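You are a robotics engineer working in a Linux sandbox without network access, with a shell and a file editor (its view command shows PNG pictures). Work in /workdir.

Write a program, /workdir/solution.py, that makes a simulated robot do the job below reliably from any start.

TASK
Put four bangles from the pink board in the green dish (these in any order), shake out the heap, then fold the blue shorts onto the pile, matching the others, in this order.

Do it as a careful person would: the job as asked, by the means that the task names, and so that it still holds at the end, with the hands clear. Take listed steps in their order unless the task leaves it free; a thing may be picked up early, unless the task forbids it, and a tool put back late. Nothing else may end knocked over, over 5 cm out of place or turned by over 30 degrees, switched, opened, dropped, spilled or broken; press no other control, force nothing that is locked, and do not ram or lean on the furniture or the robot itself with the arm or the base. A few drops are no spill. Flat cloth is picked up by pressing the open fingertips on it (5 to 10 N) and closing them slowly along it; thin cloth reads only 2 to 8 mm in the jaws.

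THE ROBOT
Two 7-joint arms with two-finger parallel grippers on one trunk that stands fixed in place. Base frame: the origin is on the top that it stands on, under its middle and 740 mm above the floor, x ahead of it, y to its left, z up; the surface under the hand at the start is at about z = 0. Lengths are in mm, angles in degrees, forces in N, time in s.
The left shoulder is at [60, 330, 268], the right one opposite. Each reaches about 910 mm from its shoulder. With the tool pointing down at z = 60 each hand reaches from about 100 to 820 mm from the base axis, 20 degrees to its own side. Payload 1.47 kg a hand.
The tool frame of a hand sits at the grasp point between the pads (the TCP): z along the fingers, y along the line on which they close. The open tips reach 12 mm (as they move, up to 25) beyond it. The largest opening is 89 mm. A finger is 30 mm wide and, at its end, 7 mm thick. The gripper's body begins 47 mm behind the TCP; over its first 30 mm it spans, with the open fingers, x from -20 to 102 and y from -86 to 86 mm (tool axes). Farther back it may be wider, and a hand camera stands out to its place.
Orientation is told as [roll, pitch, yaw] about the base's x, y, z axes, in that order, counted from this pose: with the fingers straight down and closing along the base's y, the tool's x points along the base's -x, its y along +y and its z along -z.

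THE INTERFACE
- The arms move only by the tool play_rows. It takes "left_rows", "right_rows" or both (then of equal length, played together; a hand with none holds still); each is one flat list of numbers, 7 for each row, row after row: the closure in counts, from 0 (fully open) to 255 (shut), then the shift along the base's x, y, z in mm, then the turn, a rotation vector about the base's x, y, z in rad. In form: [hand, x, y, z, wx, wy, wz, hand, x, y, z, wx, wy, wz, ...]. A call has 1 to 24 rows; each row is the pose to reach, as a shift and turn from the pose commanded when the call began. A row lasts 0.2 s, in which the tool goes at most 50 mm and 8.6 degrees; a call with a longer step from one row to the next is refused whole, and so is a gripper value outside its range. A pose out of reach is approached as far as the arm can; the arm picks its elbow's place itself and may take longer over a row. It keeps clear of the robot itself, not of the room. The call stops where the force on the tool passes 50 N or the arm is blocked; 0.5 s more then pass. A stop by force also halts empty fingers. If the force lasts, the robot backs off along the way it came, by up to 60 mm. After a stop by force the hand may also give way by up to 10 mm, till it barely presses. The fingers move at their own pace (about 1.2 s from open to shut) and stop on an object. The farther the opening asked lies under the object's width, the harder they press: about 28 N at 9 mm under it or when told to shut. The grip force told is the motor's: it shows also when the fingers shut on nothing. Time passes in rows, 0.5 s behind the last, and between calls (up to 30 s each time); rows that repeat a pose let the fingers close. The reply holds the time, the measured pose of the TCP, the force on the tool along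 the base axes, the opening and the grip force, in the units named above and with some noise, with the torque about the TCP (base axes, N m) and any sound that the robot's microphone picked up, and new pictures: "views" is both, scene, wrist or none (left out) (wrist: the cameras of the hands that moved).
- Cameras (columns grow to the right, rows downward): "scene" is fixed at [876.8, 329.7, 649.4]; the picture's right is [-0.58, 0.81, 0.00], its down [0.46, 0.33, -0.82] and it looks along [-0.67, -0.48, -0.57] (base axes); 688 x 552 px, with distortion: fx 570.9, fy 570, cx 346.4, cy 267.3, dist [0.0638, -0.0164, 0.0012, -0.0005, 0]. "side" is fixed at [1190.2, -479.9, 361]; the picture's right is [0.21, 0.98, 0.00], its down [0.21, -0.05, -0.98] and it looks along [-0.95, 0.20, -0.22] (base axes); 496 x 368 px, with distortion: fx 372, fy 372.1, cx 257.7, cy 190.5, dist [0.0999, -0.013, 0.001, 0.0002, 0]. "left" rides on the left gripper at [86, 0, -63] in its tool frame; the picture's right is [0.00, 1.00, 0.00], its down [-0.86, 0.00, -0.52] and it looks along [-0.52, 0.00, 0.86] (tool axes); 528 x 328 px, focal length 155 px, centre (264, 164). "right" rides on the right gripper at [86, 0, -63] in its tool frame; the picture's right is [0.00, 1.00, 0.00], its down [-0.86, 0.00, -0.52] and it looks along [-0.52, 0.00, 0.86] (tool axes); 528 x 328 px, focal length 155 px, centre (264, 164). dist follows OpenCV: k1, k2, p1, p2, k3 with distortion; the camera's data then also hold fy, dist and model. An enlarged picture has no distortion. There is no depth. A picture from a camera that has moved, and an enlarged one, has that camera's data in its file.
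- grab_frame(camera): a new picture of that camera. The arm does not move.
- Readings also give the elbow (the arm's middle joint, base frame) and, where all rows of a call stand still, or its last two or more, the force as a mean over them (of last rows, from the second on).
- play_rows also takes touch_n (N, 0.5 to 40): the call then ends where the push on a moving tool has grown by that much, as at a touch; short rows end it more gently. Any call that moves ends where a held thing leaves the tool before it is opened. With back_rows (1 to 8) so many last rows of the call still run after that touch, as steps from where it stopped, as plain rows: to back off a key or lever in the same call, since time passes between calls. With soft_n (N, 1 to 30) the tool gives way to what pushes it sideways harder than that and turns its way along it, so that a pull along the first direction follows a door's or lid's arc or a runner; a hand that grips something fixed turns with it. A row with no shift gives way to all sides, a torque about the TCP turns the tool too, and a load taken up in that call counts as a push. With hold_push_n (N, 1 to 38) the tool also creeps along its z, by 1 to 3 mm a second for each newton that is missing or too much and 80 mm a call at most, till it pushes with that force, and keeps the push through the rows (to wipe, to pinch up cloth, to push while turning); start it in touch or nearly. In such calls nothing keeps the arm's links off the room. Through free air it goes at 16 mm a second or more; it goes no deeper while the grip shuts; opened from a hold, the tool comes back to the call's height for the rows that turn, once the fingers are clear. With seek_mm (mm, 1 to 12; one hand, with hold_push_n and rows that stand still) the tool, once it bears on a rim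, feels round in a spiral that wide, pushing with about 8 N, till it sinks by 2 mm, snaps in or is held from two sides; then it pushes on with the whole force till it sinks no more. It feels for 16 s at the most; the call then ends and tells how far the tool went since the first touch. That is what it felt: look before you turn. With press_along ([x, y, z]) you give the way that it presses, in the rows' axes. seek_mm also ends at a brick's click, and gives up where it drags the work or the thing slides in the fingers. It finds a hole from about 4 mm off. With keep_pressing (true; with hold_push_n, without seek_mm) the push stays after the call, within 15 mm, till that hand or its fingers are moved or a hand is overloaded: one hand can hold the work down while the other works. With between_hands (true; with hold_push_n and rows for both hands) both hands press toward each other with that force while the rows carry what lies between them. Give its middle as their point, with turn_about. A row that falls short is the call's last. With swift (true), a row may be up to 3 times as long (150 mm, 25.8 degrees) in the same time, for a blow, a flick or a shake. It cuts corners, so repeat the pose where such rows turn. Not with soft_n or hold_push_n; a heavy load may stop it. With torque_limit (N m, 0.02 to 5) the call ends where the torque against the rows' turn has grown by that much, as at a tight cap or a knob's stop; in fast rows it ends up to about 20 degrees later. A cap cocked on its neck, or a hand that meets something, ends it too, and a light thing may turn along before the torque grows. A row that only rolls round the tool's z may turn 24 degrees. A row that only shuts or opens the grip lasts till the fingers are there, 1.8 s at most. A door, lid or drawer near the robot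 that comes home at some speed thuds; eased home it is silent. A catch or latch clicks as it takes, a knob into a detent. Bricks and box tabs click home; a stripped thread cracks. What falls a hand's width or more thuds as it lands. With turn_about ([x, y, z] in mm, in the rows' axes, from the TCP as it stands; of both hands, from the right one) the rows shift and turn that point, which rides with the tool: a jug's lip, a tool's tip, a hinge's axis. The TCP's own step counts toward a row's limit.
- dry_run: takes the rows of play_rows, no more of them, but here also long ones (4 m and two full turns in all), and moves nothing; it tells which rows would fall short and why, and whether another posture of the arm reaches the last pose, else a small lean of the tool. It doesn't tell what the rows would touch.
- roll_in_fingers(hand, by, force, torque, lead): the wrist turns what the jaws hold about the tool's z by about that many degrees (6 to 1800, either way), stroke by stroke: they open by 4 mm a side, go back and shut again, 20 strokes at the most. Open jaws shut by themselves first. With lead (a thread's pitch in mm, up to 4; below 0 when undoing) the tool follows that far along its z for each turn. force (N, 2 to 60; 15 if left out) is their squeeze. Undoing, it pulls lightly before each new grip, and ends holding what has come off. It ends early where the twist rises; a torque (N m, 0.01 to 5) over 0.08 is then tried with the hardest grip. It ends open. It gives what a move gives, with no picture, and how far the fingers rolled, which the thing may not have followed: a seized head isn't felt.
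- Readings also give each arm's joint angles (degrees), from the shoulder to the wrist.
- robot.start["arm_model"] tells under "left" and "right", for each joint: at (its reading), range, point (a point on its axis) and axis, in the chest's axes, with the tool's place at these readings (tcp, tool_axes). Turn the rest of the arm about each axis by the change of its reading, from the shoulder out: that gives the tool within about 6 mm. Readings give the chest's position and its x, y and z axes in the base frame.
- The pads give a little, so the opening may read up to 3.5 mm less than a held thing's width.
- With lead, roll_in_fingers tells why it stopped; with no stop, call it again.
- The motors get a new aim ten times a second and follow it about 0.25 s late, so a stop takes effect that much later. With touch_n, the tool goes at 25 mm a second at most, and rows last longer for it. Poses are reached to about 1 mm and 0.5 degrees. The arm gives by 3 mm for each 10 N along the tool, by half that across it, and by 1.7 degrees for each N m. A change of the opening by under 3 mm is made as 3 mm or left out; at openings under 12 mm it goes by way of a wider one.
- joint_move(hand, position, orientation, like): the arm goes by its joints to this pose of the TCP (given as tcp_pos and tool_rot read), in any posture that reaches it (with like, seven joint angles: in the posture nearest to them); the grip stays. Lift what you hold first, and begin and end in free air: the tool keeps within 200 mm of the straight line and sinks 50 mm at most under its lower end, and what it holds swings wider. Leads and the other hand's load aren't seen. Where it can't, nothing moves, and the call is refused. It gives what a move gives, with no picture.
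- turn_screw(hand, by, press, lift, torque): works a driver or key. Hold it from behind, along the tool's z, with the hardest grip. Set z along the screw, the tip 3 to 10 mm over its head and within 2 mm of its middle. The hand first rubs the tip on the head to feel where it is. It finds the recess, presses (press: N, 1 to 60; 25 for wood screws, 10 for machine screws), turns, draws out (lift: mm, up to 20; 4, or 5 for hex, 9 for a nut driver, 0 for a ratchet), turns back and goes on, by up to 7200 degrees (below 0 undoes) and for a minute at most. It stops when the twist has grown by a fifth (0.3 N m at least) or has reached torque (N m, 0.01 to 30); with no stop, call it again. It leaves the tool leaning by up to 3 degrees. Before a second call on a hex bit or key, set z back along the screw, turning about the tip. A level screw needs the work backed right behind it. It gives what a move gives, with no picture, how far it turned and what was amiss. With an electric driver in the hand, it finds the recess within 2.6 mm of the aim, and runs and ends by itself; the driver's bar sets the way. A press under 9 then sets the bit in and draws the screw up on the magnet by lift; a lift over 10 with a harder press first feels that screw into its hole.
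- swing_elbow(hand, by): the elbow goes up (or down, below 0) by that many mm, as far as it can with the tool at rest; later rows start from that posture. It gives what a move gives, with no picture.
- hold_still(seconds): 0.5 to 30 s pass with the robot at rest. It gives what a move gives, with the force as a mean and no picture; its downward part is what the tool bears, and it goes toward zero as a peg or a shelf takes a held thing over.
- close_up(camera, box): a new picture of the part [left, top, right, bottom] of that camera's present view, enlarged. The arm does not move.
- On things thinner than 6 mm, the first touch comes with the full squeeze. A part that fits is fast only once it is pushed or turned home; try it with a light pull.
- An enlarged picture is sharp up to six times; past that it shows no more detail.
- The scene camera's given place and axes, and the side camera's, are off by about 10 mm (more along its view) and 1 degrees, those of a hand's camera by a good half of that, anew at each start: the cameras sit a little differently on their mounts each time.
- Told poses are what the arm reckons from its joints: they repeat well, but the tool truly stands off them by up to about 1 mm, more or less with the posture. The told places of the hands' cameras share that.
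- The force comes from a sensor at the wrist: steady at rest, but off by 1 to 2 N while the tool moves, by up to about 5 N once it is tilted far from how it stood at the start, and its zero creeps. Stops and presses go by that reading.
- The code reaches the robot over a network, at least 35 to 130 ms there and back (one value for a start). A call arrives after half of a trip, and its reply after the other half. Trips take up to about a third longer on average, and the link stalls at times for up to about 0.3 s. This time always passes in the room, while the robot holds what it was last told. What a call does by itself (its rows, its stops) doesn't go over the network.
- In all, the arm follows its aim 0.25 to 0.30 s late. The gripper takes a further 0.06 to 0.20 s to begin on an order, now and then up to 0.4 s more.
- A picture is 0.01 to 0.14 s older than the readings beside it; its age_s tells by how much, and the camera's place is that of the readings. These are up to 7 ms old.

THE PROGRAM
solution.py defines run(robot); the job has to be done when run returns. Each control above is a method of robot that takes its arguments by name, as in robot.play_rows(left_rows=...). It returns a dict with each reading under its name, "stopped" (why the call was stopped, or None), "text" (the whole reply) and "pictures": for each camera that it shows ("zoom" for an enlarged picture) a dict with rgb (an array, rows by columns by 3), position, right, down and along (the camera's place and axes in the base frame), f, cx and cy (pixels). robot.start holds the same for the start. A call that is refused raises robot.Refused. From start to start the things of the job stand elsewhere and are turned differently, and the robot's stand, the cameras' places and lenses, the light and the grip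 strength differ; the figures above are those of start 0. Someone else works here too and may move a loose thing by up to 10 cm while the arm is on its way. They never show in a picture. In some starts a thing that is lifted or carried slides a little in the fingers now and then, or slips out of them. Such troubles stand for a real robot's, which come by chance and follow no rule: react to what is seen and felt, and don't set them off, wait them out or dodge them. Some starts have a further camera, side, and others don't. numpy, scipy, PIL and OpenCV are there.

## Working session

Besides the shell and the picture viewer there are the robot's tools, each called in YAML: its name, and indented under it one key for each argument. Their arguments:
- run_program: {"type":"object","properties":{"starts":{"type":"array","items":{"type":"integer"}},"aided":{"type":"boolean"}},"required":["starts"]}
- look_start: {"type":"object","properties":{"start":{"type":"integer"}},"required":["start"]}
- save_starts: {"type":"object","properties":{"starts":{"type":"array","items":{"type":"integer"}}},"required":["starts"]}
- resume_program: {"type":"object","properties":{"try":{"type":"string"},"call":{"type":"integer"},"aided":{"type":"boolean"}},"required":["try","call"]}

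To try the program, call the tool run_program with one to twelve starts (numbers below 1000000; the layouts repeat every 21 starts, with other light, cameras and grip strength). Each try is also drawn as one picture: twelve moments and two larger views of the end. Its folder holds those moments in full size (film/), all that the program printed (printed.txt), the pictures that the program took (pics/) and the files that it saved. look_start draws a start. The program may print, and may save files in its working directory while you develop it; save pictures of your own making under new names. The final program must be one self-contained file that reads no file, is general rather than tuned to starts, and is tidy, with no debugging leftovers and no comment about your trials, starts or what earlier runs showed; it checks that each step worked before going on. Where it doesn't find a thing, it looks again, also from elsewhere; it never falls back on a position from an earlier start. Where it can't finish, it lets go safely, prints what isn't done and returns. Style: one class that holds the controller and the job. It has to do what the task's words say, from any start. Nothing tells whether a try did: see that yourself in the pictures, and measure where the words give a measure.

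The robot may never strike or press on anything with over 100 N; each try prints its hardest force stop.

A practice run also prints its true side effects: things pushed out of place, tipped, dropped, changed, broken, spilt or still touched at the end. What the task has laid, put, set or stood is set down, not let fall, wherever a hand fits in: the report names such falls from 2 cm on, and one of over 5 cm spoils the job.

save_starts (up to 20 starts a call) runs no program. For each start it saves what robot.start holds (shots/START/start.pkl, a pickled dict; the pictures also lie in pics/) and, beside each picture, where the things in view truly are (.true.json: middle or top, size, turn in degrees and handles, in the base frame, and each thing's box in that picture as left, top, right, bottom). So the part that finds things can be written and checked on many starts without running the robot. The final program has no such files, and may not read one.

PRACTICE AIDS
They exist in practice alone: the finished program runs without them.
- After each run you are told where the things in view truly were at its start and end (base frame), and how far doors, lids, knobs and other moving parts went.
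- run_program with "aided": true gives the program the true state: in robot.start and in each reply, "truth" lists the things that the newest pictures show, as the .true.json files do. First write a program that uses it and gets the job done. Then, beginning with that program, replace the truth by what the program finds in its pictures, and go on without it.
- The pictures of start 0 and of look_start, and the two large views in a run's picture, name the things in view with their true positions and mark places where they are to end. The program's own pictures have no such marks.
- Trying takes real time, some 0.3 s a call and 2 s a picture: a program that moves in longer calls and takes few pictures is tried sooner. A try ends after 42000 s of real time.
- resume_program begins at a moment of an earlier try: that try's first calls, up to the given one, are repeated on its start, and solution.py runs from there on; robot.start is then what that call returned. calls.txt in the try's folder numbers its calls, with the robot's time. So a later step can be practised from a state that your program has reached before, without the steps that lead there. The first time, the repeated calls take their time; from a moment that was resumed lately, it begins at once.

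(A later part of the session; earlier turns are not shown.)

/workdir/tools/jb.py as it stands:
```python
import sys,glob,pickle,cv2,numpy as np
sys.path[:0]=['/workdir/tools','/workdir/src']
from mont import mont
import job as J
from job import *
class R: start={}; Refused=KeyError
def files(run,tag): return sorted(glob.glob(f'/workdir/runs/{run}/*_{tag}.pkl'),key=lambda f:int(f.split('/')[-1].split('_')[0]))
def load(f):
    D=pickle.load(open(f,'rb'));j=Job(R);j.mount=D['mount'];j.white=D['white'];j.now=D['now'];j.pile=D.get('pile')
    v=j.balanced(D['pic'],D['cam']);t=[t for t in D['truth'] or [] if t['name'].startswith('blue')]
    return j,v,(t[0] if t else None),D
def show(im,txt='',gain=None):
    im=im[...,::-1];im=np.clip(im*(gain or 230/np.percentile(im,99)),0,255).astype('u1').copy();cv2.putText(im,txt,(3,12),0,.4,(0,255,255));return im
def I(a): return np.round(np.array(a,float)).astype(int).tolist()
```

run_program:
  starts: [75,76,77,78,79,80,81,82,83,84,85,86]

```text
start 75: the program ran to its end; ended at 302 s after 249 calls; force stops 0; side effects: none; picture: runs/073_start75/film.png
truly, at the start (base frame, mm): bangle middle [531.0, -229.0, 15.0], turned 29.0 degrees; keep dish top [495.0, 10.0, 10.0], turned 88.0 degrees; bangle middle [419.0, -339.0, 9.0], turned -60.0 degrees; bangle middle [582.0, -120.0, 15.0], turned -165.0 degrees; bangle middle [442.0, -126.0, 15.0], turned -92.0 degrees; blue denim shorts middle [220.0, -822.0, 33.0], its own corners (two of the hem, then the upper outer ends) [[132.0, -859.0, 1.0], [249.0, -879.0, 1.0], [275.0, -817.0, 3.0], [122.0, -725.0, 6.0]], the middle of its top edge [287.0, -741.0, 1.0], 24% lying open; green dish middle [495.0, 10.0, 19.0], turned 88.0 degrees; pink board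 middle [340.0, -75.0, 3.0], turned 88.0 degrees; folded cream shorts middle [254.0, -65.0, 34.0], turned 90.0 degrees; folded black shorts middle [264.0, -65.0, 15.0], turned 87.0 degrees; yellow lead middle [459.0, 325.0, 2.0]; yellow small plug middle [341.0, 295.0, 6.0], turned 90.0 degrees
truly, at the end (base frame, mm): bangle middle [528.0, 42.0, 19.0], turned -135.0 degrees; keep dish top [495.0, 10.0, 10.0], turned 88.0 degrees; bangle middle [569.0, -67.0, 28.0], turned 176.0 degrees; bangle middle [465.0, 43.0, 19.0], turned 32.0 degrees; bangle middle [529.0, -24.0, 19.0], turned -58.0 degrees; blue denim shorts middle [220.0, -822.0, 33.0], its own corners (two of the hem, then the upper outer ends) [[132.0, -859.0, 1.0], [249.0, -879.0, 1.0], [275.0, -817.0, 3.0], [122.0, -725.0, 6.0]], the middle of its top edge [287.0, -741.0, 1.0], 24% lying open; green dish middle [495.0, 10.0, 19.0], turned 88.0 degrees; pink board middle [340.0, -75.0, 3.0], turned 88.0 degrees; folded cream shorts middle [255.0, -65.0, 34.0], turned 90.0 degrees; folded black shorts middle [264.0, -65.0, 15.0], turned 87.0 degrees; yellow wide plug middle [340.0, 355.0, 6.0], turned 90.0 degrees; yellow small plug middle [341.0, 295.0, 6.0], turned 90.0 degrees; white small plug middle [339.0, 409.0, 6.0], turned 90.0 degrees; yellow lead middle [459.0, 325.0, 2.0]; white wide plug middle [340.0, 469.0, 6.0], turned 90.0 degrees; white lead middle [460.0, 439.0, 2.0]
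with a bangle: stopped in row 5 (right hand): the held thing left the tool; the commanded pose is now the measured one
Not done: putting the bangles in the dish and folding the shorts onto the pile (only 3 bangles are in the dish).

start 76: the program ran to its end; ended at 356 s after 243 calls; force stops 0; side effects: none; picture: runs/073_start76/film.png
truly, at the start (base frame, mm): bangle middle [427.0, 5.0, 15.0], turned -83.0 degrees; keep dish top [458.0, 148.0, 10.0], turned 97.0 degrees; bangle middle [528.0, -68.0, 15.0], turned -83.0 degrees; bangle middle [482.0, -272.0, 9.0], turned -159.0 degrees; bangle middle [531.0, 20.0, 15.0], turned 166.0 degrees; blue denim shorts middle [137.0, -642.0, 33.0], its own corners (two of the hem, then the upper outer ends) [[80.0, -719.0, 1.0], [191.0, -677.0, 1.0], [182.0, -611.0, 3.0], [3.0, -608.0, 6.0]], the middle of its top edge [153.0, -539.0, 1.0], 24% lying open; folded cream shorts middle [232.0, 36.0, 34.0], turned 98.0 degrees; pink board middle [318.0, 39.0, 3.0], turned 97.0 degrees; folded black shorts middle [240.0, 38.0, 15.0], turned 96.0 degrees; green dish middle [458.0, 148.0, 19.0], turned 97.0 degrees
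truly, at the end (base frame, mm): bangle middle [484.0, 184.0, 19.0], turned -124.0 degrees; keep dish top [458.0, 148.0, 10.0], turned 97.0 degrees; bangle middle [423.0, 175.0, 19.0], turned 169.0 degrees; bangle middle [493.0, 122.0, 19.0], turned -155.0 degrees; bangle middle [430.0, 113.0, 19.0], turned -80.0 degrees; blue denim shorts middle [232.0, 23.0, 56.0], its own corners (two of the hem, then the upper outer ends) [[121.0, 173.0, 38.0], [172.0, 134.0, 45.0], [112.0, 41.0, 77.0], [91.0, 32.0, 67.0]], the middle of its top edge [127.0, -108.0, 61.0], 29% lying open; folded cream shorts middle [232.0, 36.0, 34.0], turned 98.0 degrees; folded black shorts middle [240.0, 38.0, 15.0], turned 96.0 degrees; yellow small plug middle [341.0, 395.0, 6.0], turned 90.0 degrees; yellow wide plug middle [340.0, 455.0, 6.0], turned 90.0 degrees; pink board middle [318.0, 40.0, 3.0], turned 97.0 degrees; yellow lead middle [459.0, 425.0, 2.0]; white small plug middle [339.0, 509.0, 6.0], turned 90.0 degrees; green dish middle [458.0, 148.0, 19.0], turned 97.0 degrees; white wide plug middle [340.0, 569.0, 6.0], turned 90.0 degrees
truly, parts that move: pink mailer front wall turns from 90 (shut) to 0 (open) degrees: 0 at the start, 0 to 0 on the way, 0 at the end; pink mailer left front ear turns from 90 (shut) to 0 (open) degrees: -0 at the start, -0 to -0 on the way, -0 at the end; pink mailer right front ear turns from 90 (shut) to 0 (open) degrees: -0 at the start, -0 to -0 on the way, -0 at the end; pink mailer left outer wall turns from 90 (shut) to 0 (open) degrees: 0 at the start, 0 to 0 on the way, 0 at the end; pink mailer left inner wall turns from 90 (shut) to 0 (open) degrees: 0 at the start, 0 to 0 on the way, 0 at the end; pink mailer right outer wall turns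 from 90 (shut) to 0 (open) degrees: 0 at the start, 0 to 0 on the way, 0 at the end; pink mailer right inner wall turns from 90 (shut) to 0 (open) degrees: 0 at the start, 0 to 0 on the way, 0 at the end
with a bangle: stopped in row 2 (right hand): the held thing left the tool; the commanded pose is now the measured one
The bangles are in the dish and the shorts lie folded on the pile.

start 77: the program ran to its end; ended at 319 s after 207 calls; force stops 0; side effects: none; picture: runs/073_start77/film.png
truly, at the start (base frame, mm): bangle middle [415.0, -108.0, 15.0], turned -94.0 degrees; keep dish top [472.0, 26.0, 10.0], turned 86.0 degrees; bangle middle [448.0, -338.0, 9.0], turned -88.0 degrees; bangle middle [544.0, -106.0, 15.0], turned 93.0 degrees; bangle middle [542.0, -221.0, 14.0], turned 32.0 degrees; blue denim shorts middle [122.0, -752.0, 33.0], its own corners (two of the hem, then the upper outer ends) [[52.0, -817.0, 1.0], [168.0, -797.0, 1.0], [173.0, -730.0, 3.0], [-2.0, -693.0, 6.0]], the middle of its top edge [158.0, -654.0, 1.0], 24% lying open; green dish middle [472.0, 26.0, 19.0], turned 86.0 degrees; pink board middle [315.0, -54.0, 3.0], turned 86.0 degrees; folded cream shorts middle [230.0, -41.0, 34.0], turned 87.0 degrees; folded black shorts middle [238.0, -43.0, 15.0], turned 85.0 degrees; yellow small plug middle [341.0, 295.0, 6.0], turned 90.0 degrees; yellow lead middle [459.0, 325.0, 2.0]
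truly, at the end (base frame, mm): bangle middle [507.0, 56.0, 19.0], turned -136.0 degrees; keep dish top [472.0, 26.0, 10.0], turned 86.0 degrees; bangle middle [445.0, 60.0, 19.0], turned 94.0 degrees; bangle middle [504.0, -6.0, 19.0], turned 32.0 degrees; bangle middle [441.0, -2.0, 19.0], turned -83.0 degrees; blue denim shorts middle [242.0, -55.0, 59.0], its own corners (two of the hem, then the upper outer ends) [[166.0, 98.0, 56.0], [202.0, 82.0, 46.0], [122.0, 21.0, 63.0], [108.0, -17.0, 52.0]], the middle of its top edge [112.0, -162.0, 62.0], 28% lying open; folded cream shorts middle [230.0, -41.0, 34.0], turned 87.0 degrees; folded black shorts middle [237.0, -43.0, 15.0], turned 85.0 degrees; yellow wide plug middle [340.0, 355.0, 6.0], turned 90.0 degrees; yellow small plug middle [341.0, 295.0, 6.0], turned 90.0 degrees; white small plug middle [339.0, 409.0, 6.0], turned 90.0 degrees; white wide plug middle [340.0, 469.0, 6.0], turned 90.0 degrees; yellow lead middle [459.0, 325.0, 2.0]; pink board middle [315.0, -54.0, 3.0], turned 86.0 degrees; white lead middle [460.0, 439.0, 2.0]
The bangles are in the dish and the shorts lie folded on the pile.

start 78: the program ran to its end; ended at 310 s after 206 calls; force stops 0; side effects: none; picture: runs/073_start78/film.png
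truly, at the start (base frame, mm): bangle middle [551.0, -183.0, 15.0], turned -119.0 degrees; keep dish top [475.0, 39.0, 10.0], turned 91.0 degrees; bangle middle [479.0, -325.0, 9.0], turned 141.0 degrees; bangle middle [515.0, -100.0, 15.0], turned -89.0 degrees; bangle middle [429.0, -100.0, 15.0], turned -89.0 degrees; blue denim shorts middle [214.0, -847.0, 32.0], its own corners (two of the hem, then the upper outer ends) [[151.0, -919.0, 2.0], [265.0, -885.0, 1.0], [262.0, -819.0, 3.0], [84.0, -802.0, 6.0]], the middle of its top edge [239.0, -745.0, 1.0], 24% lying open; green dish middle [475.0, 39.0, 19.0], turned 91.0 degrees; pink board middle [324.0, -53.0, 3.0], turned 91.0 degrees; folded cream shorts middle [239.0, -47.0, 34.0], turned 92.0 degrees; folded black shorts middle [248.0, -44.0, 15.0], turned 89.0 degrees
truly, at the end (base frame, mm): bangle middle [505.0, 72.0, 19.0], turned -97.0 degrees; keep dish top [475.0, 39.0, 10.0], turned 91.0 degrees; bangle middle [443.0, 70.0, 19.0], turned -84.0 degrees; bangle middle [507.0, 9.0, 19.0], turned -121.0 degrees; bangle middle [443.0, 8.0, 19.0], turned 142.0 degrees; blue denim shorts middle [245.0, -59.0, 55.0], its own corners (two of the hem, then the upper outer ends) [[166.0, 98.0, 70.0], [194.0, 86.0, 45.0], [115.0, -3.0, 66.0], [101.0, -46.0, 50.0]], the middle of its top edge [119.0, -182.0, 66.0], 30% lying open; folded cream shorts middle [239.0, -47.0, 34.0], turned 92.0 degrees; folded black shorts middle [248.0, -44.0, 15.0], turned 89.0 degrees; yellow wide plug middle [340.0, 355.0, 6.0], turned 90.0 degrees; yellow small plug middle [341.0, 295.0, 6.0], turned 90.0 degrees; white small plug middle [339.0, 409.0, 6.0], turned 90.0 degrees; white wide plug middle [340.0, 469.0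, 6.0], turned 90.0 degrees; yellow lead middle [459.0, 325.0, 2.0]; pink board middle [324.0, -53.0, 3.0], turned 91.0 degrees; white lead middle [460.0, 439.0, 2.0]; wiring chart middle [95.0, 621.0, 172.0], turned 89.0 degrees
The bangles are in the dish and the shorts lie folded on the pile.

start 79: the program ran to its end; ended at 314 s after 208 calls; force stops 0; side effects: none; picture: runs/073_start79/film.png
truly, at the start (base frame, mm): bangle middle [429.0, 38.0, 15.0], turned -86.0 degrees; keep dish top [467.0, 179.0, 10.0], turned 94.0 degrees; bangle middle [515.0, 42.0, 15.0], turned -86.0 degrees; bangle middle [413.0, -258.0, 9.0], turned 119.0 degrees; bangle middle [557.0, -37.0, 15.0], turned -143.0 degrees; blue denim shorts middle [230.0, -715.0, 33.0], its own corners (two of the hem, then the upper outer ends) [[137.0, -740.0, 1.0], [250.0, -775.0, 1.0], [285.0, -718.0, 3.0], [146.0, -605.0, 6.0]], the middle of its top edge [307.0, -644.0, 1.0], 24% lying open; pink board middle [322.0, 78.0, 3.0], turned 94.0 degrees; green dish middle [467.0, 179.0, 19.0], turned 94.0 degrees; folded cream shorts middle [236.0, 80.0, 34.0], turned 95.0 degrees; folded black shorts middle [244.0, 84.0, 15.0], turned 93.0 degrees
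truly, at the end (base frame, mm): bangle middle [497.0, 214.0, 19.0], turned -86.0 degrees; keep dish top [467.0, 179.0, 10.0], turned 94.0 degrees; bangle middle [433.0, 208.0, 19.0], turned -81.0 degrees; bangle middle [500.0, 152.0, 19.0], turned -145.0 degrees; bangle middle [438.0, 147.0, 19.0], turned 115.0 degrees; blue denim shorts middle [240.0, 60.0, 58.0], its own corners (two of the hem, then the upper outer ends) [[142.0, 216.0, 52.0], [175.0, 200.0, 45.0], [118.0, 98.0, 72.0], [95.0, 62.0, 50.0]], the middle of its top edge [130.0, -79.0, 70.0], 29% lying open; folded cream shorts middle [236.0, 80.0, 34.0], turned 95.0 degrees; folded black shorts middle [244.0, 84.0, 15.0], turned 93.0 degrees; yellow small plug middle [341.0, 395.0, 6.0], turned 90.0 degrees; yellow wide plug middle [340.0, 455.0, 6.0], turned 90.0 degrees; pink board middle [322.0, 78.0, 3.0], turned 94.0 degrees; yellow lead middle [459.0, 425.0, 2.0]; white small plug middle [339.0, 509.0, 6.0], turned 90.0 degrees; green dish middle [467.0, 179.0, 19.0], turned 94.0 degrees; white wide plug middle [340.0, 569.0, 6.0], turned 90.0 degrees
truly, parts that move: pink mailer front wall turns from 90 (shut) to 0 (open) degrees: 0 at the start, 0 to 0 on the way, 0 at the end; pink mailer right front ear turns from 90 (shut) to 0 (open) degrees: -0 at the start, -0 to -0 on the way, -0 at the end; pink mailer left front ear turns from 90 (shut) to 0 (open) degrees: -0 at the start, -0 to -0 on the way, -0 at the end; pink mailer right outer wall turns from 90 (shut) to 0 (open) degrees: 0 at the start, 0 to 0 on the way, 0 at the end; pink mailer left inner wall turns from 90 (shut) to 0 (open) degrees: 0 at the start, 0 to 0 on the way, 0 at the end; pink mailer left outer wall turns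 from 90 (shut) to 0 (open) degrees: 0 at the start, 0 to 0 on the way, 0 at the end; pink mailer right inner wall turns from 90 (shut) to 0 (open) degrees: 0 at the start, 0 to 0 on the way, 0 at the end
The bangles are in the dish and the shorts lie folded on the pile.

start 80: the program ran to its end; ended at 336 s after 220 calls; force stops 0; side effects: none; picture: runs/073_start80/film.png
truly, at the start (base frame, mm): bangle middle [439.0, -127.0, 15.0], turned -89.0 degrees; keep dish top [479.0, 94.0, 10.0], turned 91.0 degrees; bangle middle [527.0, -128.0, 15.0], turned -89.0 degrees; bangle middle [520.0, -45.0, 15.0], turned -89.0 degrees; bangle middle [434.0, -45.0, 15.0], turned -89.0 degrees; blue denim shorts middle [236.0, -782.0, 33.0], its own corners (two of the hem, then the upper outer ends) [[180.0, -860.0, 2.0], [290.0, -816.0, 1.0], [281.0, -750.0, 3.0], [102.0, -750.0, 6.0]], the middle of its top edge [251.0, -678.0, 1.0], 24% lying open; pink board middle [329.0, 1.0, 3.0], turned 91.0 degrees; green dish middle [479.0, 94.0, 19.0], turned 91.0 degrees; folded cream shorts middle [243.0, 6.0, 34.0], turned 93.0 degrees; folded black shorts middle [252.0, 10.0, 15.0], turned 90.0 degrees
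truly, at the end (base frame, mm): bangle middle [511.0, 125.0, 19.0], turned -91.0 degrees; keep dish top [479.0, 94.0, 10.0], turned 91.0 degrees; bangle middle [449.0, 125.0, 19.0], turned -106.0 degrees; bangle middle [512.0, 62.0, 19.0], turned -47.0 degrees; bangle middle [449.0, 61.0, 19.0], turned -90.0 degrees; blue denim shorts middle [255.0, -9.0, 59.0], its own corners (two of the hem, then the upper outer ends) [[155.0, 127.0, 63.0], [198.0, 122.0, 45.0], [129.0, 49.0, 58.0], [120.0, 4.0, 57.0]], the middle of its top edge [141.0, -132.0, 63.0], 29% lying open; folded cream shorts middle [243.0, 6.0, 34.0], turned 92.0 degrees; folded black shorts middle [252.0, 10.0, 15.0], turned 90.0 degrees; yellow small plug middle [341.0, 345.0, 6.0], turned 90.0 degrees; yellow wide plug middle [340.0, 405.0, 6.0], turned 90.0 degrees; white small plug middle [339.0, 459.0, 6.0], turned 90.0 degrees; pink board middle [329.0, 1.0, 3.0], turned 91.0 degrees; yellow lead middle [459.0, 375.0, 2.0]; white wide plug middle [340.0, 519.0, 6.0], turned 90.0 degrees; white lead middle [460.0, 489.0, 2.0]
The bangles are in the dish and the shorts lie folded on the pile.

start 81: the program ran to its end; ended at 337 s after 214 calls; force stops 0; side effects: none; picture: runs/073_start81/film.png
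truly, at the start (base frame, mm): bangle middle [539.0, -202.0, 15.0], turned -90.0 degrees; keep dish top [497.0, 21.0, 10.0], turned 90.0 degrees; bangle middle [534.0, -119.0, 15.0], turned -90.0 degrees; bangle middle [443.0, -331.0, 9.0], turned 77.0 degrees; bangle middle [448.0, -116.0, 15.0], turned -90.0 degrees; blue denim shorts middle [151.0, -845.0, 33.0], its own corners (two of the hem, then the upper outer ends) [[59.0, -872.0, 1.0], [173.0, -905.0, 1.0], [206.0, -847.0, 3.0], [65.0, -737.0, 6.0]], the middle of its top edge [227.0, -772.0, 1.0], 24% lying open; green dish middle [497.0, 21.0, 19.0], turned 90.0 degrees; pink board middle [345.0, -67.0, 3.0], turned 90.0 degrees; folded cream shorts middle [259.0, -59.0, 34.0], turned 91.0 degrees; folded black shorts middle [269.0, -58.0, 15.0], turned 88.0 degrees; yellow small plug middle [341.0, 295.0, 6.0], turned 90.0 degrees; yellow lead middle [459.0, 325.0, 2.0]
truly, at the end (base frame, mm): bangle middle [531.0, 55.0, 19.0], turned -136.0 degrees; keep dish top [497.0, 21.0, 10.0], turned 90.0 degrees; bangle middle [468.0, 56.0, 19.0], turned -107.0 degrees; bangle middle [530.0, -7.0, 19.0], turned -88.0 degrees; bangle middle [467.0, -7.0, 19.0], turned 82.0 degrees; blue denim shorts middle [269.0, -74.0, 57.0], its own corners (two of the hem, then the upper outer ends) [[196.0, 93.0, 71.0], [220.0, 72.0, 45.0], [154.0, -16.0, 67.0], [122.0, -48.0, 57.0]], the middle of its top edge [147.0, -194.0, 69.0], 28% lying open; folded cream shorts middle [259.0, -60.0, 34.0], turned 91.0 degrees; folded black shorts middle [269.0, -58.0, 15.0], turned 88.0 degrees; yellow wide plug middle [340.0, 355.0, 6.0], turned 90.0 degrees; yellow small plug middle [341.0, 295.0, 6.0], turned 90.0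 degrees; white small plug middle [339.0, 409.0, 6.0], turned 90.0 degrees; white wide plug middle [340.0, 469.0, 6.0], turned 90.0 degrees; yellow lead middle [459.0, 325.0, 2.0]; pink board middle [345.0, -67.0, 3.0], turned 90.0 degrees; white lead middle [460.0, 439.0, 2.0]
The bangles are in the dish and the shorts lie folded on the pile.

start 82: the program ran to its end; ended at 349 s after 224 calls; force stops 0; side effects: none; picture: runs/073_start82/film.png
truly, at the start (base frame, mm): bangle middle [524.0, -32.0, 15.0], turned -90.0 degrees; keep dish top [486.0, 108.0, 10.0], turned 90.0 degrees; bangle middle [399.0, -304.0, 9.0], turned 61.0 degrees; bangle middle [528.0, -115.0, 15.0], turned -90.0 degrees; bangle middle [438.0, -30.0, 15.0], turned -90.0 degrees; blue denim shorts middle [224.0, -784.0, 33.0], its own corners (two of the hem, then the upper outer ends) [[132.0, -810.0, 1.0], [245.0, -844.0, 1.0], [279.0, -787.0, 3.0], [139.0, -675.0, 6.0]], the middle of its top edge [300.0, -712.0, 1.0], 24% lying open; folded cream shorts middle [248.0, 26.0, 34.0], turned 91.0 degrees; folded black shorts middle [258.0, 28.0, 15.0], turned 88.0 degrees; pink board middle [334.0, 19.0, 3.0], turned 90.0 degrees; green dish middle [486.0, 108.0, 19.0], turned 90.0 degrees
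truly, at the end (base frame, mm): bangle middle [517.0, 141.0, 19.0], turned -86.0 degrees; keep dish top [486.0, 108.0, 10.0], turned 90.0 degrees; bangle middle [454.0, 141.0, 19.0], turned -85.0 degrees; bangle middle [517.0, 78.0, 19.0], turned -91.0 degrees; bangle middle [454.0, 79.0, 19.0], turned 60.0 degrees; blue denim shorts middle [260.0, 17.0, 56.0], its own corners (two of the hem, then the upper outer ends) [[182.0, 164.0, 74.0], [207.0, 183.0, 46.0], [118.0, 70.0, 63.0], [116.0, 32.0, 54.0]], the middle of its top edge [121.0, -100.0, 68.0], 30% lying open; folded cream shorts middle [248.0, 26.0, 34.0], turned 91.0 degrees; folded black shorts middle [258.0, 28.0, 15.0], turned 88.0 degrees; yellow small plug middle [341.0, 345.0, 6.0], turned 90.0 degrees; yellow wide plug middle [340.0, 405.0, 6.0], turned 90.0 degrees; white small plug middle [339.0, 459.0, 6.0], turned 90.0 degrees; pink board middle [334.0, 19.0, 3.0], turned 90.0 degrees; yellow lead middle [459.0, 375.0, 2.0]; white wide plug middle [340.0, 519.0, 6.0], turned 90.0 degrees; white lead middle [460.0, 489.0, 2.0]
truly, parts that move: pink mailer front wall turns from 90 (shut) to 0 (open) degrees: 0 at the start, 0 to 0 on the way, 0 at the end; pink mailer right front ear turns from 90 (shut) to 0 (open) degrees: -0 at the start, -0 to -0 on the way, -0 at the end; pink mailer left front ear turns from 90 (shut) to 0 (open) degrees: -0 at the start, -0 to -0 on the way, -0 at the end
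The bangles are in the dish and the shorts lie folded on the pile.

start 83: the program ran to its end; ended at 321 s after 210 calls; force stops 0; side effects: none; picture: runs/073_start83/film.png
truly, at the start (base frame, mm): bangle middle [534.0, -112.0, 15.0], turned -25.0 degrees; keep dish top [485.0, 127.0, 10.0], turned 91.0 degrees; bangle middle [540.0, -4.0, 15.0], turned -39.0 degrees; bangle middle [441.0, -13.0, 15.0], turned -89.0 degrees; bangle middle [403.0, -306.0, 9.0], turned 179.0 degrees; blue denim shorts middle [147.0, -744.0, 33.0], its own corners (two of the hem, then the upper outer ends) [[56.0, -776.0, 1.0], [172.0, -802.0, 1.0], [202.0, -743.0, 3.0], [55.0, -641.0, 6.0]], the middle of its top edge [218.0, -667.0, 1.0], 24% lying open; folded cream shorts middle [250.0, 38.0, 34.0], turned 93.0 degrees; pink board middle [336.0, 33.0, 3.0], turned 91.0 degrees; folded black shorts middle [259.0, 42.0, 15.0], turned 90.0 degrees; green dish middle [485.0, 127.0, 19.0], turned 91.0 degrees
truly, at the end (base frame, mm): bangle middle [517.0, 159.0, 19.0], turned -39.0 degrees; keep dish top [485.0, 127.0, 10.0], turned 91.0 degrees; bangle middle [454.0, 157.0, 19.0], turned -84.0 degrees; bangle middle [518.0, 97.0, 19.0], turned -30.0 degrees; bangle middle [456.0, 95.0, 19.0], turned -179.0 degrees; blue denim shorts middle [260.0, 26.0, 56.0], its own corners (two of the hem, then the upper outer ends) [[165.0, 174.0, 63.0], [201.0, 166.0, 45.0], [142.0, 79.0, 78.0], [119.0, 58.0, 51.0]], the middle of its top edge [134.0, -96.0, 67.0], 28% lying open; folded cream shorts middle [250.0, 38.0, 34.0], turned 93.0 degrees; folded black shorts middle [259.0, 42.0, 15.0], turned 90.0 degrees; yellow small plug middle [341.0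, 345.0, 6.0], turned 90.0 degrees; yellow wide plug middle [340.0, 405.0, 6.0], turned 90.0 degrees; white small plug middle [339.0, 459.0, 6.0], turned 90.0 degrees; pink board middle [336.0, 33.0, 3.0], turned 91.0 degrees; yellow lead middle [459.0, 375.0, 2.0]; white wide plug middle [340.0, 519.0, 6.0], turned 90.0 degrees; white lead middle [460.0, 489.0, 2.0]; green dish middle [485.0, 127.0, 19.0], turned 91.0 degrees
The bangles are in the dish and the shorts lie folded on the pile.

start 84: the program ran to its end; ended at 320 s after 206 calls; force stops 0; side effects: none; picture: runs/073_start84/film.png
truly, at the start (base frame, mm): bangle middle [531.0, -172.0, 14.0], turned 71.0 degrees; keep dish top [488.0, 99.0, 10.0], turned 86.0 degrees; bangle middle [431.0, -35.0, 15.0], turned -94.0 degrees; bangle middle [530.0, -62.0, 15.0], turned 27.0 degrees; bangle middle [430.0, -318.0, 9.0], turned 39.0 degrees; blue denim shorts middle [187.0, -687.0, 33.0], its own corners (two of the hem, then the upper outer ends) [[115.0, -749.0, 1.0], [232.0, -732.0, 1.0], [238.0, -666.0, 3.0], [64.0, -624.0, 6.0]], the middle of its top edge [225.0, -589.0, 1.0], 24% lying open; folded cream shorts middle [245.0, 32.0, 34.0], turned 88.0 degrees; pink board middle [330.0, 19.0, 3.0], turned 86.0 degrees; folded black shorts middle [253.0, 29.0, 15.0], turned 85.0 degrees; green dish middle [488.0, 99.0, 19.0], turned 86.0 degrees
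truly, at the end (base frame, mm): bangle middle [521.0, 128.0, 19.0], turned -134.0 degrees; keep dish top [488.0, 99.0, 10.0], turned 86.0 degrees; bangle middle [459.0, 131.0, 19.0], turned 35.0 degrees; bangle middle [517.0, 65.0, 19.0], turned 68.0 degrees; bangle middle [454.0, 69.0, 19.0], turned 37.0 degrees; blue denim shorts middle [253.0, 18.0, 56.0], its own corners (two of the hem, then the upper outer ends) [[165.0, 149.0, 65.0], [207.0, 172.0, 45.0], [123.0, 92.0, 62.0], [116.0, 55.0, 50.0]], the middle of its top edge [114.0, -80.0, 80.0], 30% lying open; folded cream shorts middle [246.0, 32.0, 34.0], turned 88.0 degrees; folded black shorts middle [254.0, 29.0, 15.0], turned 85.0 degrees; yellow small plug middle [341.0, 345.0, 6.0], turned 90.0 degrees; yellow wide plug middle [340.0, 405.0, 6.0], turned 90.0 degrees; white small plug middle [339.0, 459.0, 6.0], turned 90.0 degrees; pink board middle [330.0, 19.0, 3.0], turned 86.0 degrees; yellow lead middle [459.0, 375.0, 2.0]; white wide plug middle [340.0, 519.0, 6.0], turned 90.0 degrees; white lead middle [460.0, 489.0, 2.0]
The bangles are in the dish and the shorts lie folded on the pile.

start 85: the program ran to its end; ended at 316 s after 213 calls; force stops 0; side effects: none; picture: runs/073_start85/film.png
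truly, at the start (base frame, mm): bangle middle [553.0, -103.0, 13.0], turned 87.0 degrees; keep dish top [471.0, 159.0, 10.0], turned 89.0 degrees; bangle middle [424.0, -61.0, 15.0], turned -91.0 degrees; bangle middle [507.0, 18.0, 15.0], turned -91.0 degrees; bangle middle [421.0, 22.0, 15.0], turned -91.0 degrees; blue denim shorts middle [241.0, -706.0, 33.0], its own corners (two of the hem, then the upper outer ends) [[173.0, -774.0, 1.0], [288.0, -748.0, 1.0], [290.0, -682.0, 3.0], [114.0, -652.0, 6.0]], the middle of its top edge [272.0, -606.0, 1.0], 24% lying open; folded cream shorts middle [232.0, 80.0, 34.0], turned 90.0 degrees; pink board middle [318.0, 71.0, 3.0], turned 89.0 degrees; folded black shorts middle [242.0, 81.0, 15.0], turned 88.0 degrees; green dish middle [471.0, 159.0, 19.0], turned 89.0 degrees
truly, at the end (base frame, mm): bangle middle [505.0, 191.0, 19.0], turned -90.0 degrees; keep dish top [471.0, 159.0, 10.0], turned 89.0 degrees; bangle middle [442.0, 192.0, 19.0], turned -108.0 degrees; bangle middle [503.0, 129.0, 19.0], turned -42.0 degrees; bangle middle [440.0, 131.0, 19.0], turned 82.0 degrees; blue denim shorts middle [241.0, 67.0, 58.0], its own corners (two of the hem, then the upper outer ends) [[167.0, 229.0, 57.0], [191.0, 198.0, 45.0], [125.0, 116.0, 73.0], [102.0, 104.0, 52.0]], the middle of its top edge [112.0, -61.0, 62.0], 28% lying open; folded cream shorts middle [232.0, 80.0, 34.0], turned 90.0 degrees; folded black shorts middle [242.0, 81.0, 15.0], turned 88.0 degrees; yellow small plug middle [341.0, 395.0, 6.0], turned 90.0 degrees; yellow wide plug middle [340.0, 455.0, 6.0], turned 90.0 degrees; pink board middle [318.0, 71.0, 3.0], turned 89.0 degrees; yellow lead middle [459.0, 425.0, 2.0];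 white small plug middle [339.0, 509.0, 6.0], turned 90.0 degrees; green dish middle [471.0, 159.0, 19.0], turned 89.0 degrees; white wide plug middle [340.0, 569.0, 6.0], turned 90.0 degrees
truly, parts that move: pink mailer front wall turns from 90 (shut) to 0 (open) degrees: 0 at the start, 0 to 0 on the way, 0 at the end; pink mailer right front ear turns from 90 (shut) to 0 (open) degrees: -0 at the start, -0 to -0 on the way, -0 at the end; pink mailer left front ear turns from 90 (shut) to 0 (open) degrees: -0 at the start, -0 to -0 on the way, -0 at the end; pink mailer left outer wall turns from 90 (shut) to 0 (open) degrees: 0 at the start, 0 to 0 on the way, 0 at the end; pink mailer left wall top turns from 90 (shut) to 0 (open) degrees: 0 at the start, 0 to 0 on the way, 0 at the end; pink mailer left inner wall turns from 90 (shut) to 0 (open) degrees: 0 at the start, 0 to 0 on the way, 0 at the end; pink mailer right outer wall turns from 90 (shut) to 0 (open) degrees: 0 at the start, 0 to 0 on the way, 0 at the end; pink mailer right wall top turns from 90 (shut) to 0 (open) degrees: 0 at the start, 0 to 0 on the way, 0 at the end
The bangles are in the dish and the shorts lie folded on the pile.

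start 86: the program ran to its end; ended at 365 s after 225 calls; force stops 0; side effects: none; picture: runs/073_start86/film.png
truly, at the start (base frame, mm): bangle middle [571.0, -136.0, 15.0], turned -28.0 degrees; keep dish top [486.0, -1.0, 10.0], turned 91.0 degrees; bangle middle [531.0, -223.0, 15.0], turned -89.0 degrees; bangle middle [472.0, -364.0, 9.0], turned -30.0 degrees; bangle middle [439.0, -139.0, 15.0], turned -89.0 degrees; blue denim shorts middle [248.0, -807.0, 33.0], its own corners (two of the hem, then the upper outer ends) [[186.0, -879.0, 1.0], [300.0, -845.0, 1.0], [296.0, -778.0, 3.0], [117.0, -763.0, 6.0]], the middle of its top edge [272.0, -704.0, 1.0], 24% lying open; green dish middle [486.0, -1.0, 19.0], turned 91.0 degrees; pink board middle [335.0, -92.0, 3.0], turned 91.0 degrees; folded cream shorts middle [249.0, -86.0, 34.0], turned 92.0 degrees; folded black shorts middle [259.0, -83.0, 15.0], turned 89.0 degrees; yellow small plug middle [341.0, 295.0, 6.0], turned 90.0 degrees; yellow lead middle [459.0, 325.0, 2.0]
truly, at the end (base frame, mm): bangle middle [518.0, 30.0, 19.0], turned -133.0 degrees; keep dish top [486.0, -1.0, 10.0], turned 91.0 degrees; bangle middle [455.0, 30.0, 19.0], turned -25.0 degrees; bangle middle [519.0, -32.0, 19.0], turned -91.0 degrees; bangle middle [456.0, -32.0, 19.0], turned -28.0 degrees; blue denim shorts middle [256.0, -98.0, 56.0], its own corners (two of the hem, then the upper outer ends) [[167.0, 46.0, 63.0], [182.0, 66.0, 39.0], [127.0, -30.0, 70.0], [109.0, -95.0, 52.0]], the middle of its top edge [121.0, -208.0, 67.0], 31% lying open; folded cream shorts middle [249.0, -86.0, 34.0], turned 92.0 degrees; folded black shorts middle [259.0, -83.0, 15.0],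 turned 89.0 degrees; yellow wide plug middle [340.0, 355.0, 6.0], turned 90.0 degrees; yellow small plug middle [341.0, 295.0, 6.0], turned 90.0 degrees; white small plug middle [339.0, 409.0, 6.0], turned 90.0 degrees; white wide plug middle [340.0, 469.0, 6.0], turned 90.0 degrees; yellow lead middle [459.0, 325.0, 2.0]; pink board middle [335.0, -93.0, 3.0], turned 91.0 degrees; white lead middle [460.0, 439.0, 2.0]
The bangles are in the dish and the shorts lie folded on the pile.
```

```bash
cd /workdir; cmp solution.py src/job_073.py && echo clean073; cat tmp/c4.py; cat tools/cl.py; python3 tmp/c4.py 073 76 77 78 79 80 81 82 83 84 85 86; ls runs/073_start75/pics | wc -l; sed -n 1,90p runs/073_start75/calls.txt | cut -c1-150
```

```text
clean073
import sys;sys.path[:0]=['/workdir/tools']
from cl import *
out=[];Rn=sys.argv[1]
for s in sys.argv[2:]:
    j,L=job(f'{Rn}_start{s}')
    Z=[p for p in L if p[1]=='zoom']
    j.locate_pile([j.balanced(pic(Z[-2][2]),'right')])
    v=j.balanced(pic(Z[-1][2]),'right');e=j.measure_folded(v)
    print(s,'front/rear/right/left',I(e),'size',I([e[:2].sum(),e[2:].sum()]))
    c,a=j.pile;m=c-140*unit(a)+160*unit(a+90)
    im,first=j.plan(v,m,190,55);im=show(im,str(s))
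    q=np.array([c,c-280*unit(a),c-280*unit(a)+319*unit(a+90),c+319*unit(a+90)])[:,:2]-first
    cv2.polylines(im,[q.round().astype(np.int32)],True,(0,0,255),1)
    out.append(cv2.resize(im,(300,300),interpolation=cv2.INTER_AREA))
mont(out,'tmp/a.png',5)
import sys,glob,json,os
sys.path[:0]=['/workdir/tools']
from jb import *
def pics(run):
    fs=sorted(glob.glob(f'/workdir/runs/{run}/pics/*.png'),key=lambda f:int(os.path.basename(f).split('_')[0]))
    return [(int(os.path.basename(f).split('_')[0]),os.path.basename(f).split('_')[1][:-4],f) for f in fs]
def pic(f):
    P=json.load(open(f[:-4]+'.json'));P['rgb']=cv2.imread(f)[...,::-1].copy();return P
def job(run):
    j=Job(R);L=[p for p in pics(run) if p[0]>0]
    j.balanced(pic([p for p in L if p[1]=='left'][0][2]),'left')
    V=[j.balanced(pic(p[2]),'right') for p in [p for p in L if p[1]=='right'][:3]]
    j.calibrate(V);j.locate_pile(V);return j,L
76 front/rear/right/left [-6, 4, -5, -2] size [-2, -7]
77 front/rear/right/left [2, -15, -6, -11] size [-13, -17]
78 front/rear/right/left [0, 1, -5, -2] size [0, -7]
79 front/rear/right/left [-1, 5, 4, -6] size [3, -3]
80 front/rear/right/left [0, -19, 0, -14] size [-19, -14]
81 front/rear/right/left [-3, 0, -6, 0] size [-4, -6]
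82 front/rear/right/left [4, -5, -7, 10] size [-1, 3]
83 front/rear/right/left [4, -4, -4, -9] size [0, -13]
84 front/rear/right/left [0, -2, -9, -3] size [-1, -12]
85 front/rear/right/left [3, -3, -3, -5] size [1, -8]
86 front/rear/right/left [4, 0, -5, 6] size [4, 2]
210
1 0.1 s grab_frame
2 2.8 s joint_move
3 3.6 s joint_move
4 5.2 s play_rows
5 10.0 s joint_move
6 11.0 s play_rows
7 11.1 s grab_frame
8 13.3 s joint_move
9 15.1 s play_rows
10 15.1 s grab_frame
11 17.8 s play_rows
12 17.8 s grab_frame
13 20.6 s joint_move
14 21.6 s play_rows
15 21.7 s grab_frame
16 21.8 s close_up
17 24.9 s play_rows
18 24.9 s grab_frame
19 26.0 s play_rows
20 27.9 s play_rows
21 28.8 s play_rows
22 30.2 s play_rows
23 31.2 s play_rows
24 33.4 s play_rows
25 33.4 s grab_frame
26 34.2 s play_rows
27 36.3 s play_rows
28 37.5 s play_rows
29 38.5 s play_rows
30 41.8 s play_rows
31 41.8 s grab_frame
32 41.9 s close_up
33 43.8 s play_rows
34 43.8 s grab_frame
35 44.9 s play_rows
36 46.9 s play_rows
37 47.7 s play_rows
38 49.1 s play_rows
39 50.1 s play_rows
40 51.5 s play_rows
41 52.9 s play_rows
42 53.9 s play_rows
43 55.9 s play_rows
44 56.0 s grab_frame
45 56.1 s close_up
46 58.1 s play_rows
47 58.2 s grab_frame
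48 59.2 s play_rows
49 61.1 s play_rows
50 62.7 s play_rows
51 64.3 s play_rows
52 65.3 s play_rows
53 68.2 s play_rows
54 68.2 s grab_frame
55 69.1 s play_rows
56 71.2 s play_rows
57 72.4 s play_rows
58 74.2 s play_rows
59 75.8 s play_rows
60 75.8 s grab_frame
61 75.9 s close_up
62 78.1 s play_rows
63 78.2 s grab_frame
64 79.2 s play_rows
65 81.5 s play_rows
66 82.2 s play_rows
67 83.9 s play_rows
68 84.9 s play_rows
69 87.9 s play_rows
70 88.0 s grab_frame
71 89.7 s play_rows
72 91.5 s play_rows
73 92.4 s play_rows
74 94.3 s play_rows
75 95.1 s play_rows
76 97.0 s play_rows
77 98.2 s play_rows
78 99.3 s play_rows
79 100.8 s play_rows
80 100.8 s grab_frame
81 100.9 s close_up
82 103.5 s play_rows
83 103.6 s grab_frame
84 105.8 s joint_move
85 107.6 s play_rows
86 107.7 s grab_frame
87 110.3 s play_rows
88 110.4 s grab_frame
89 112.5 s joint_move
90 113.5 s play_rows
```

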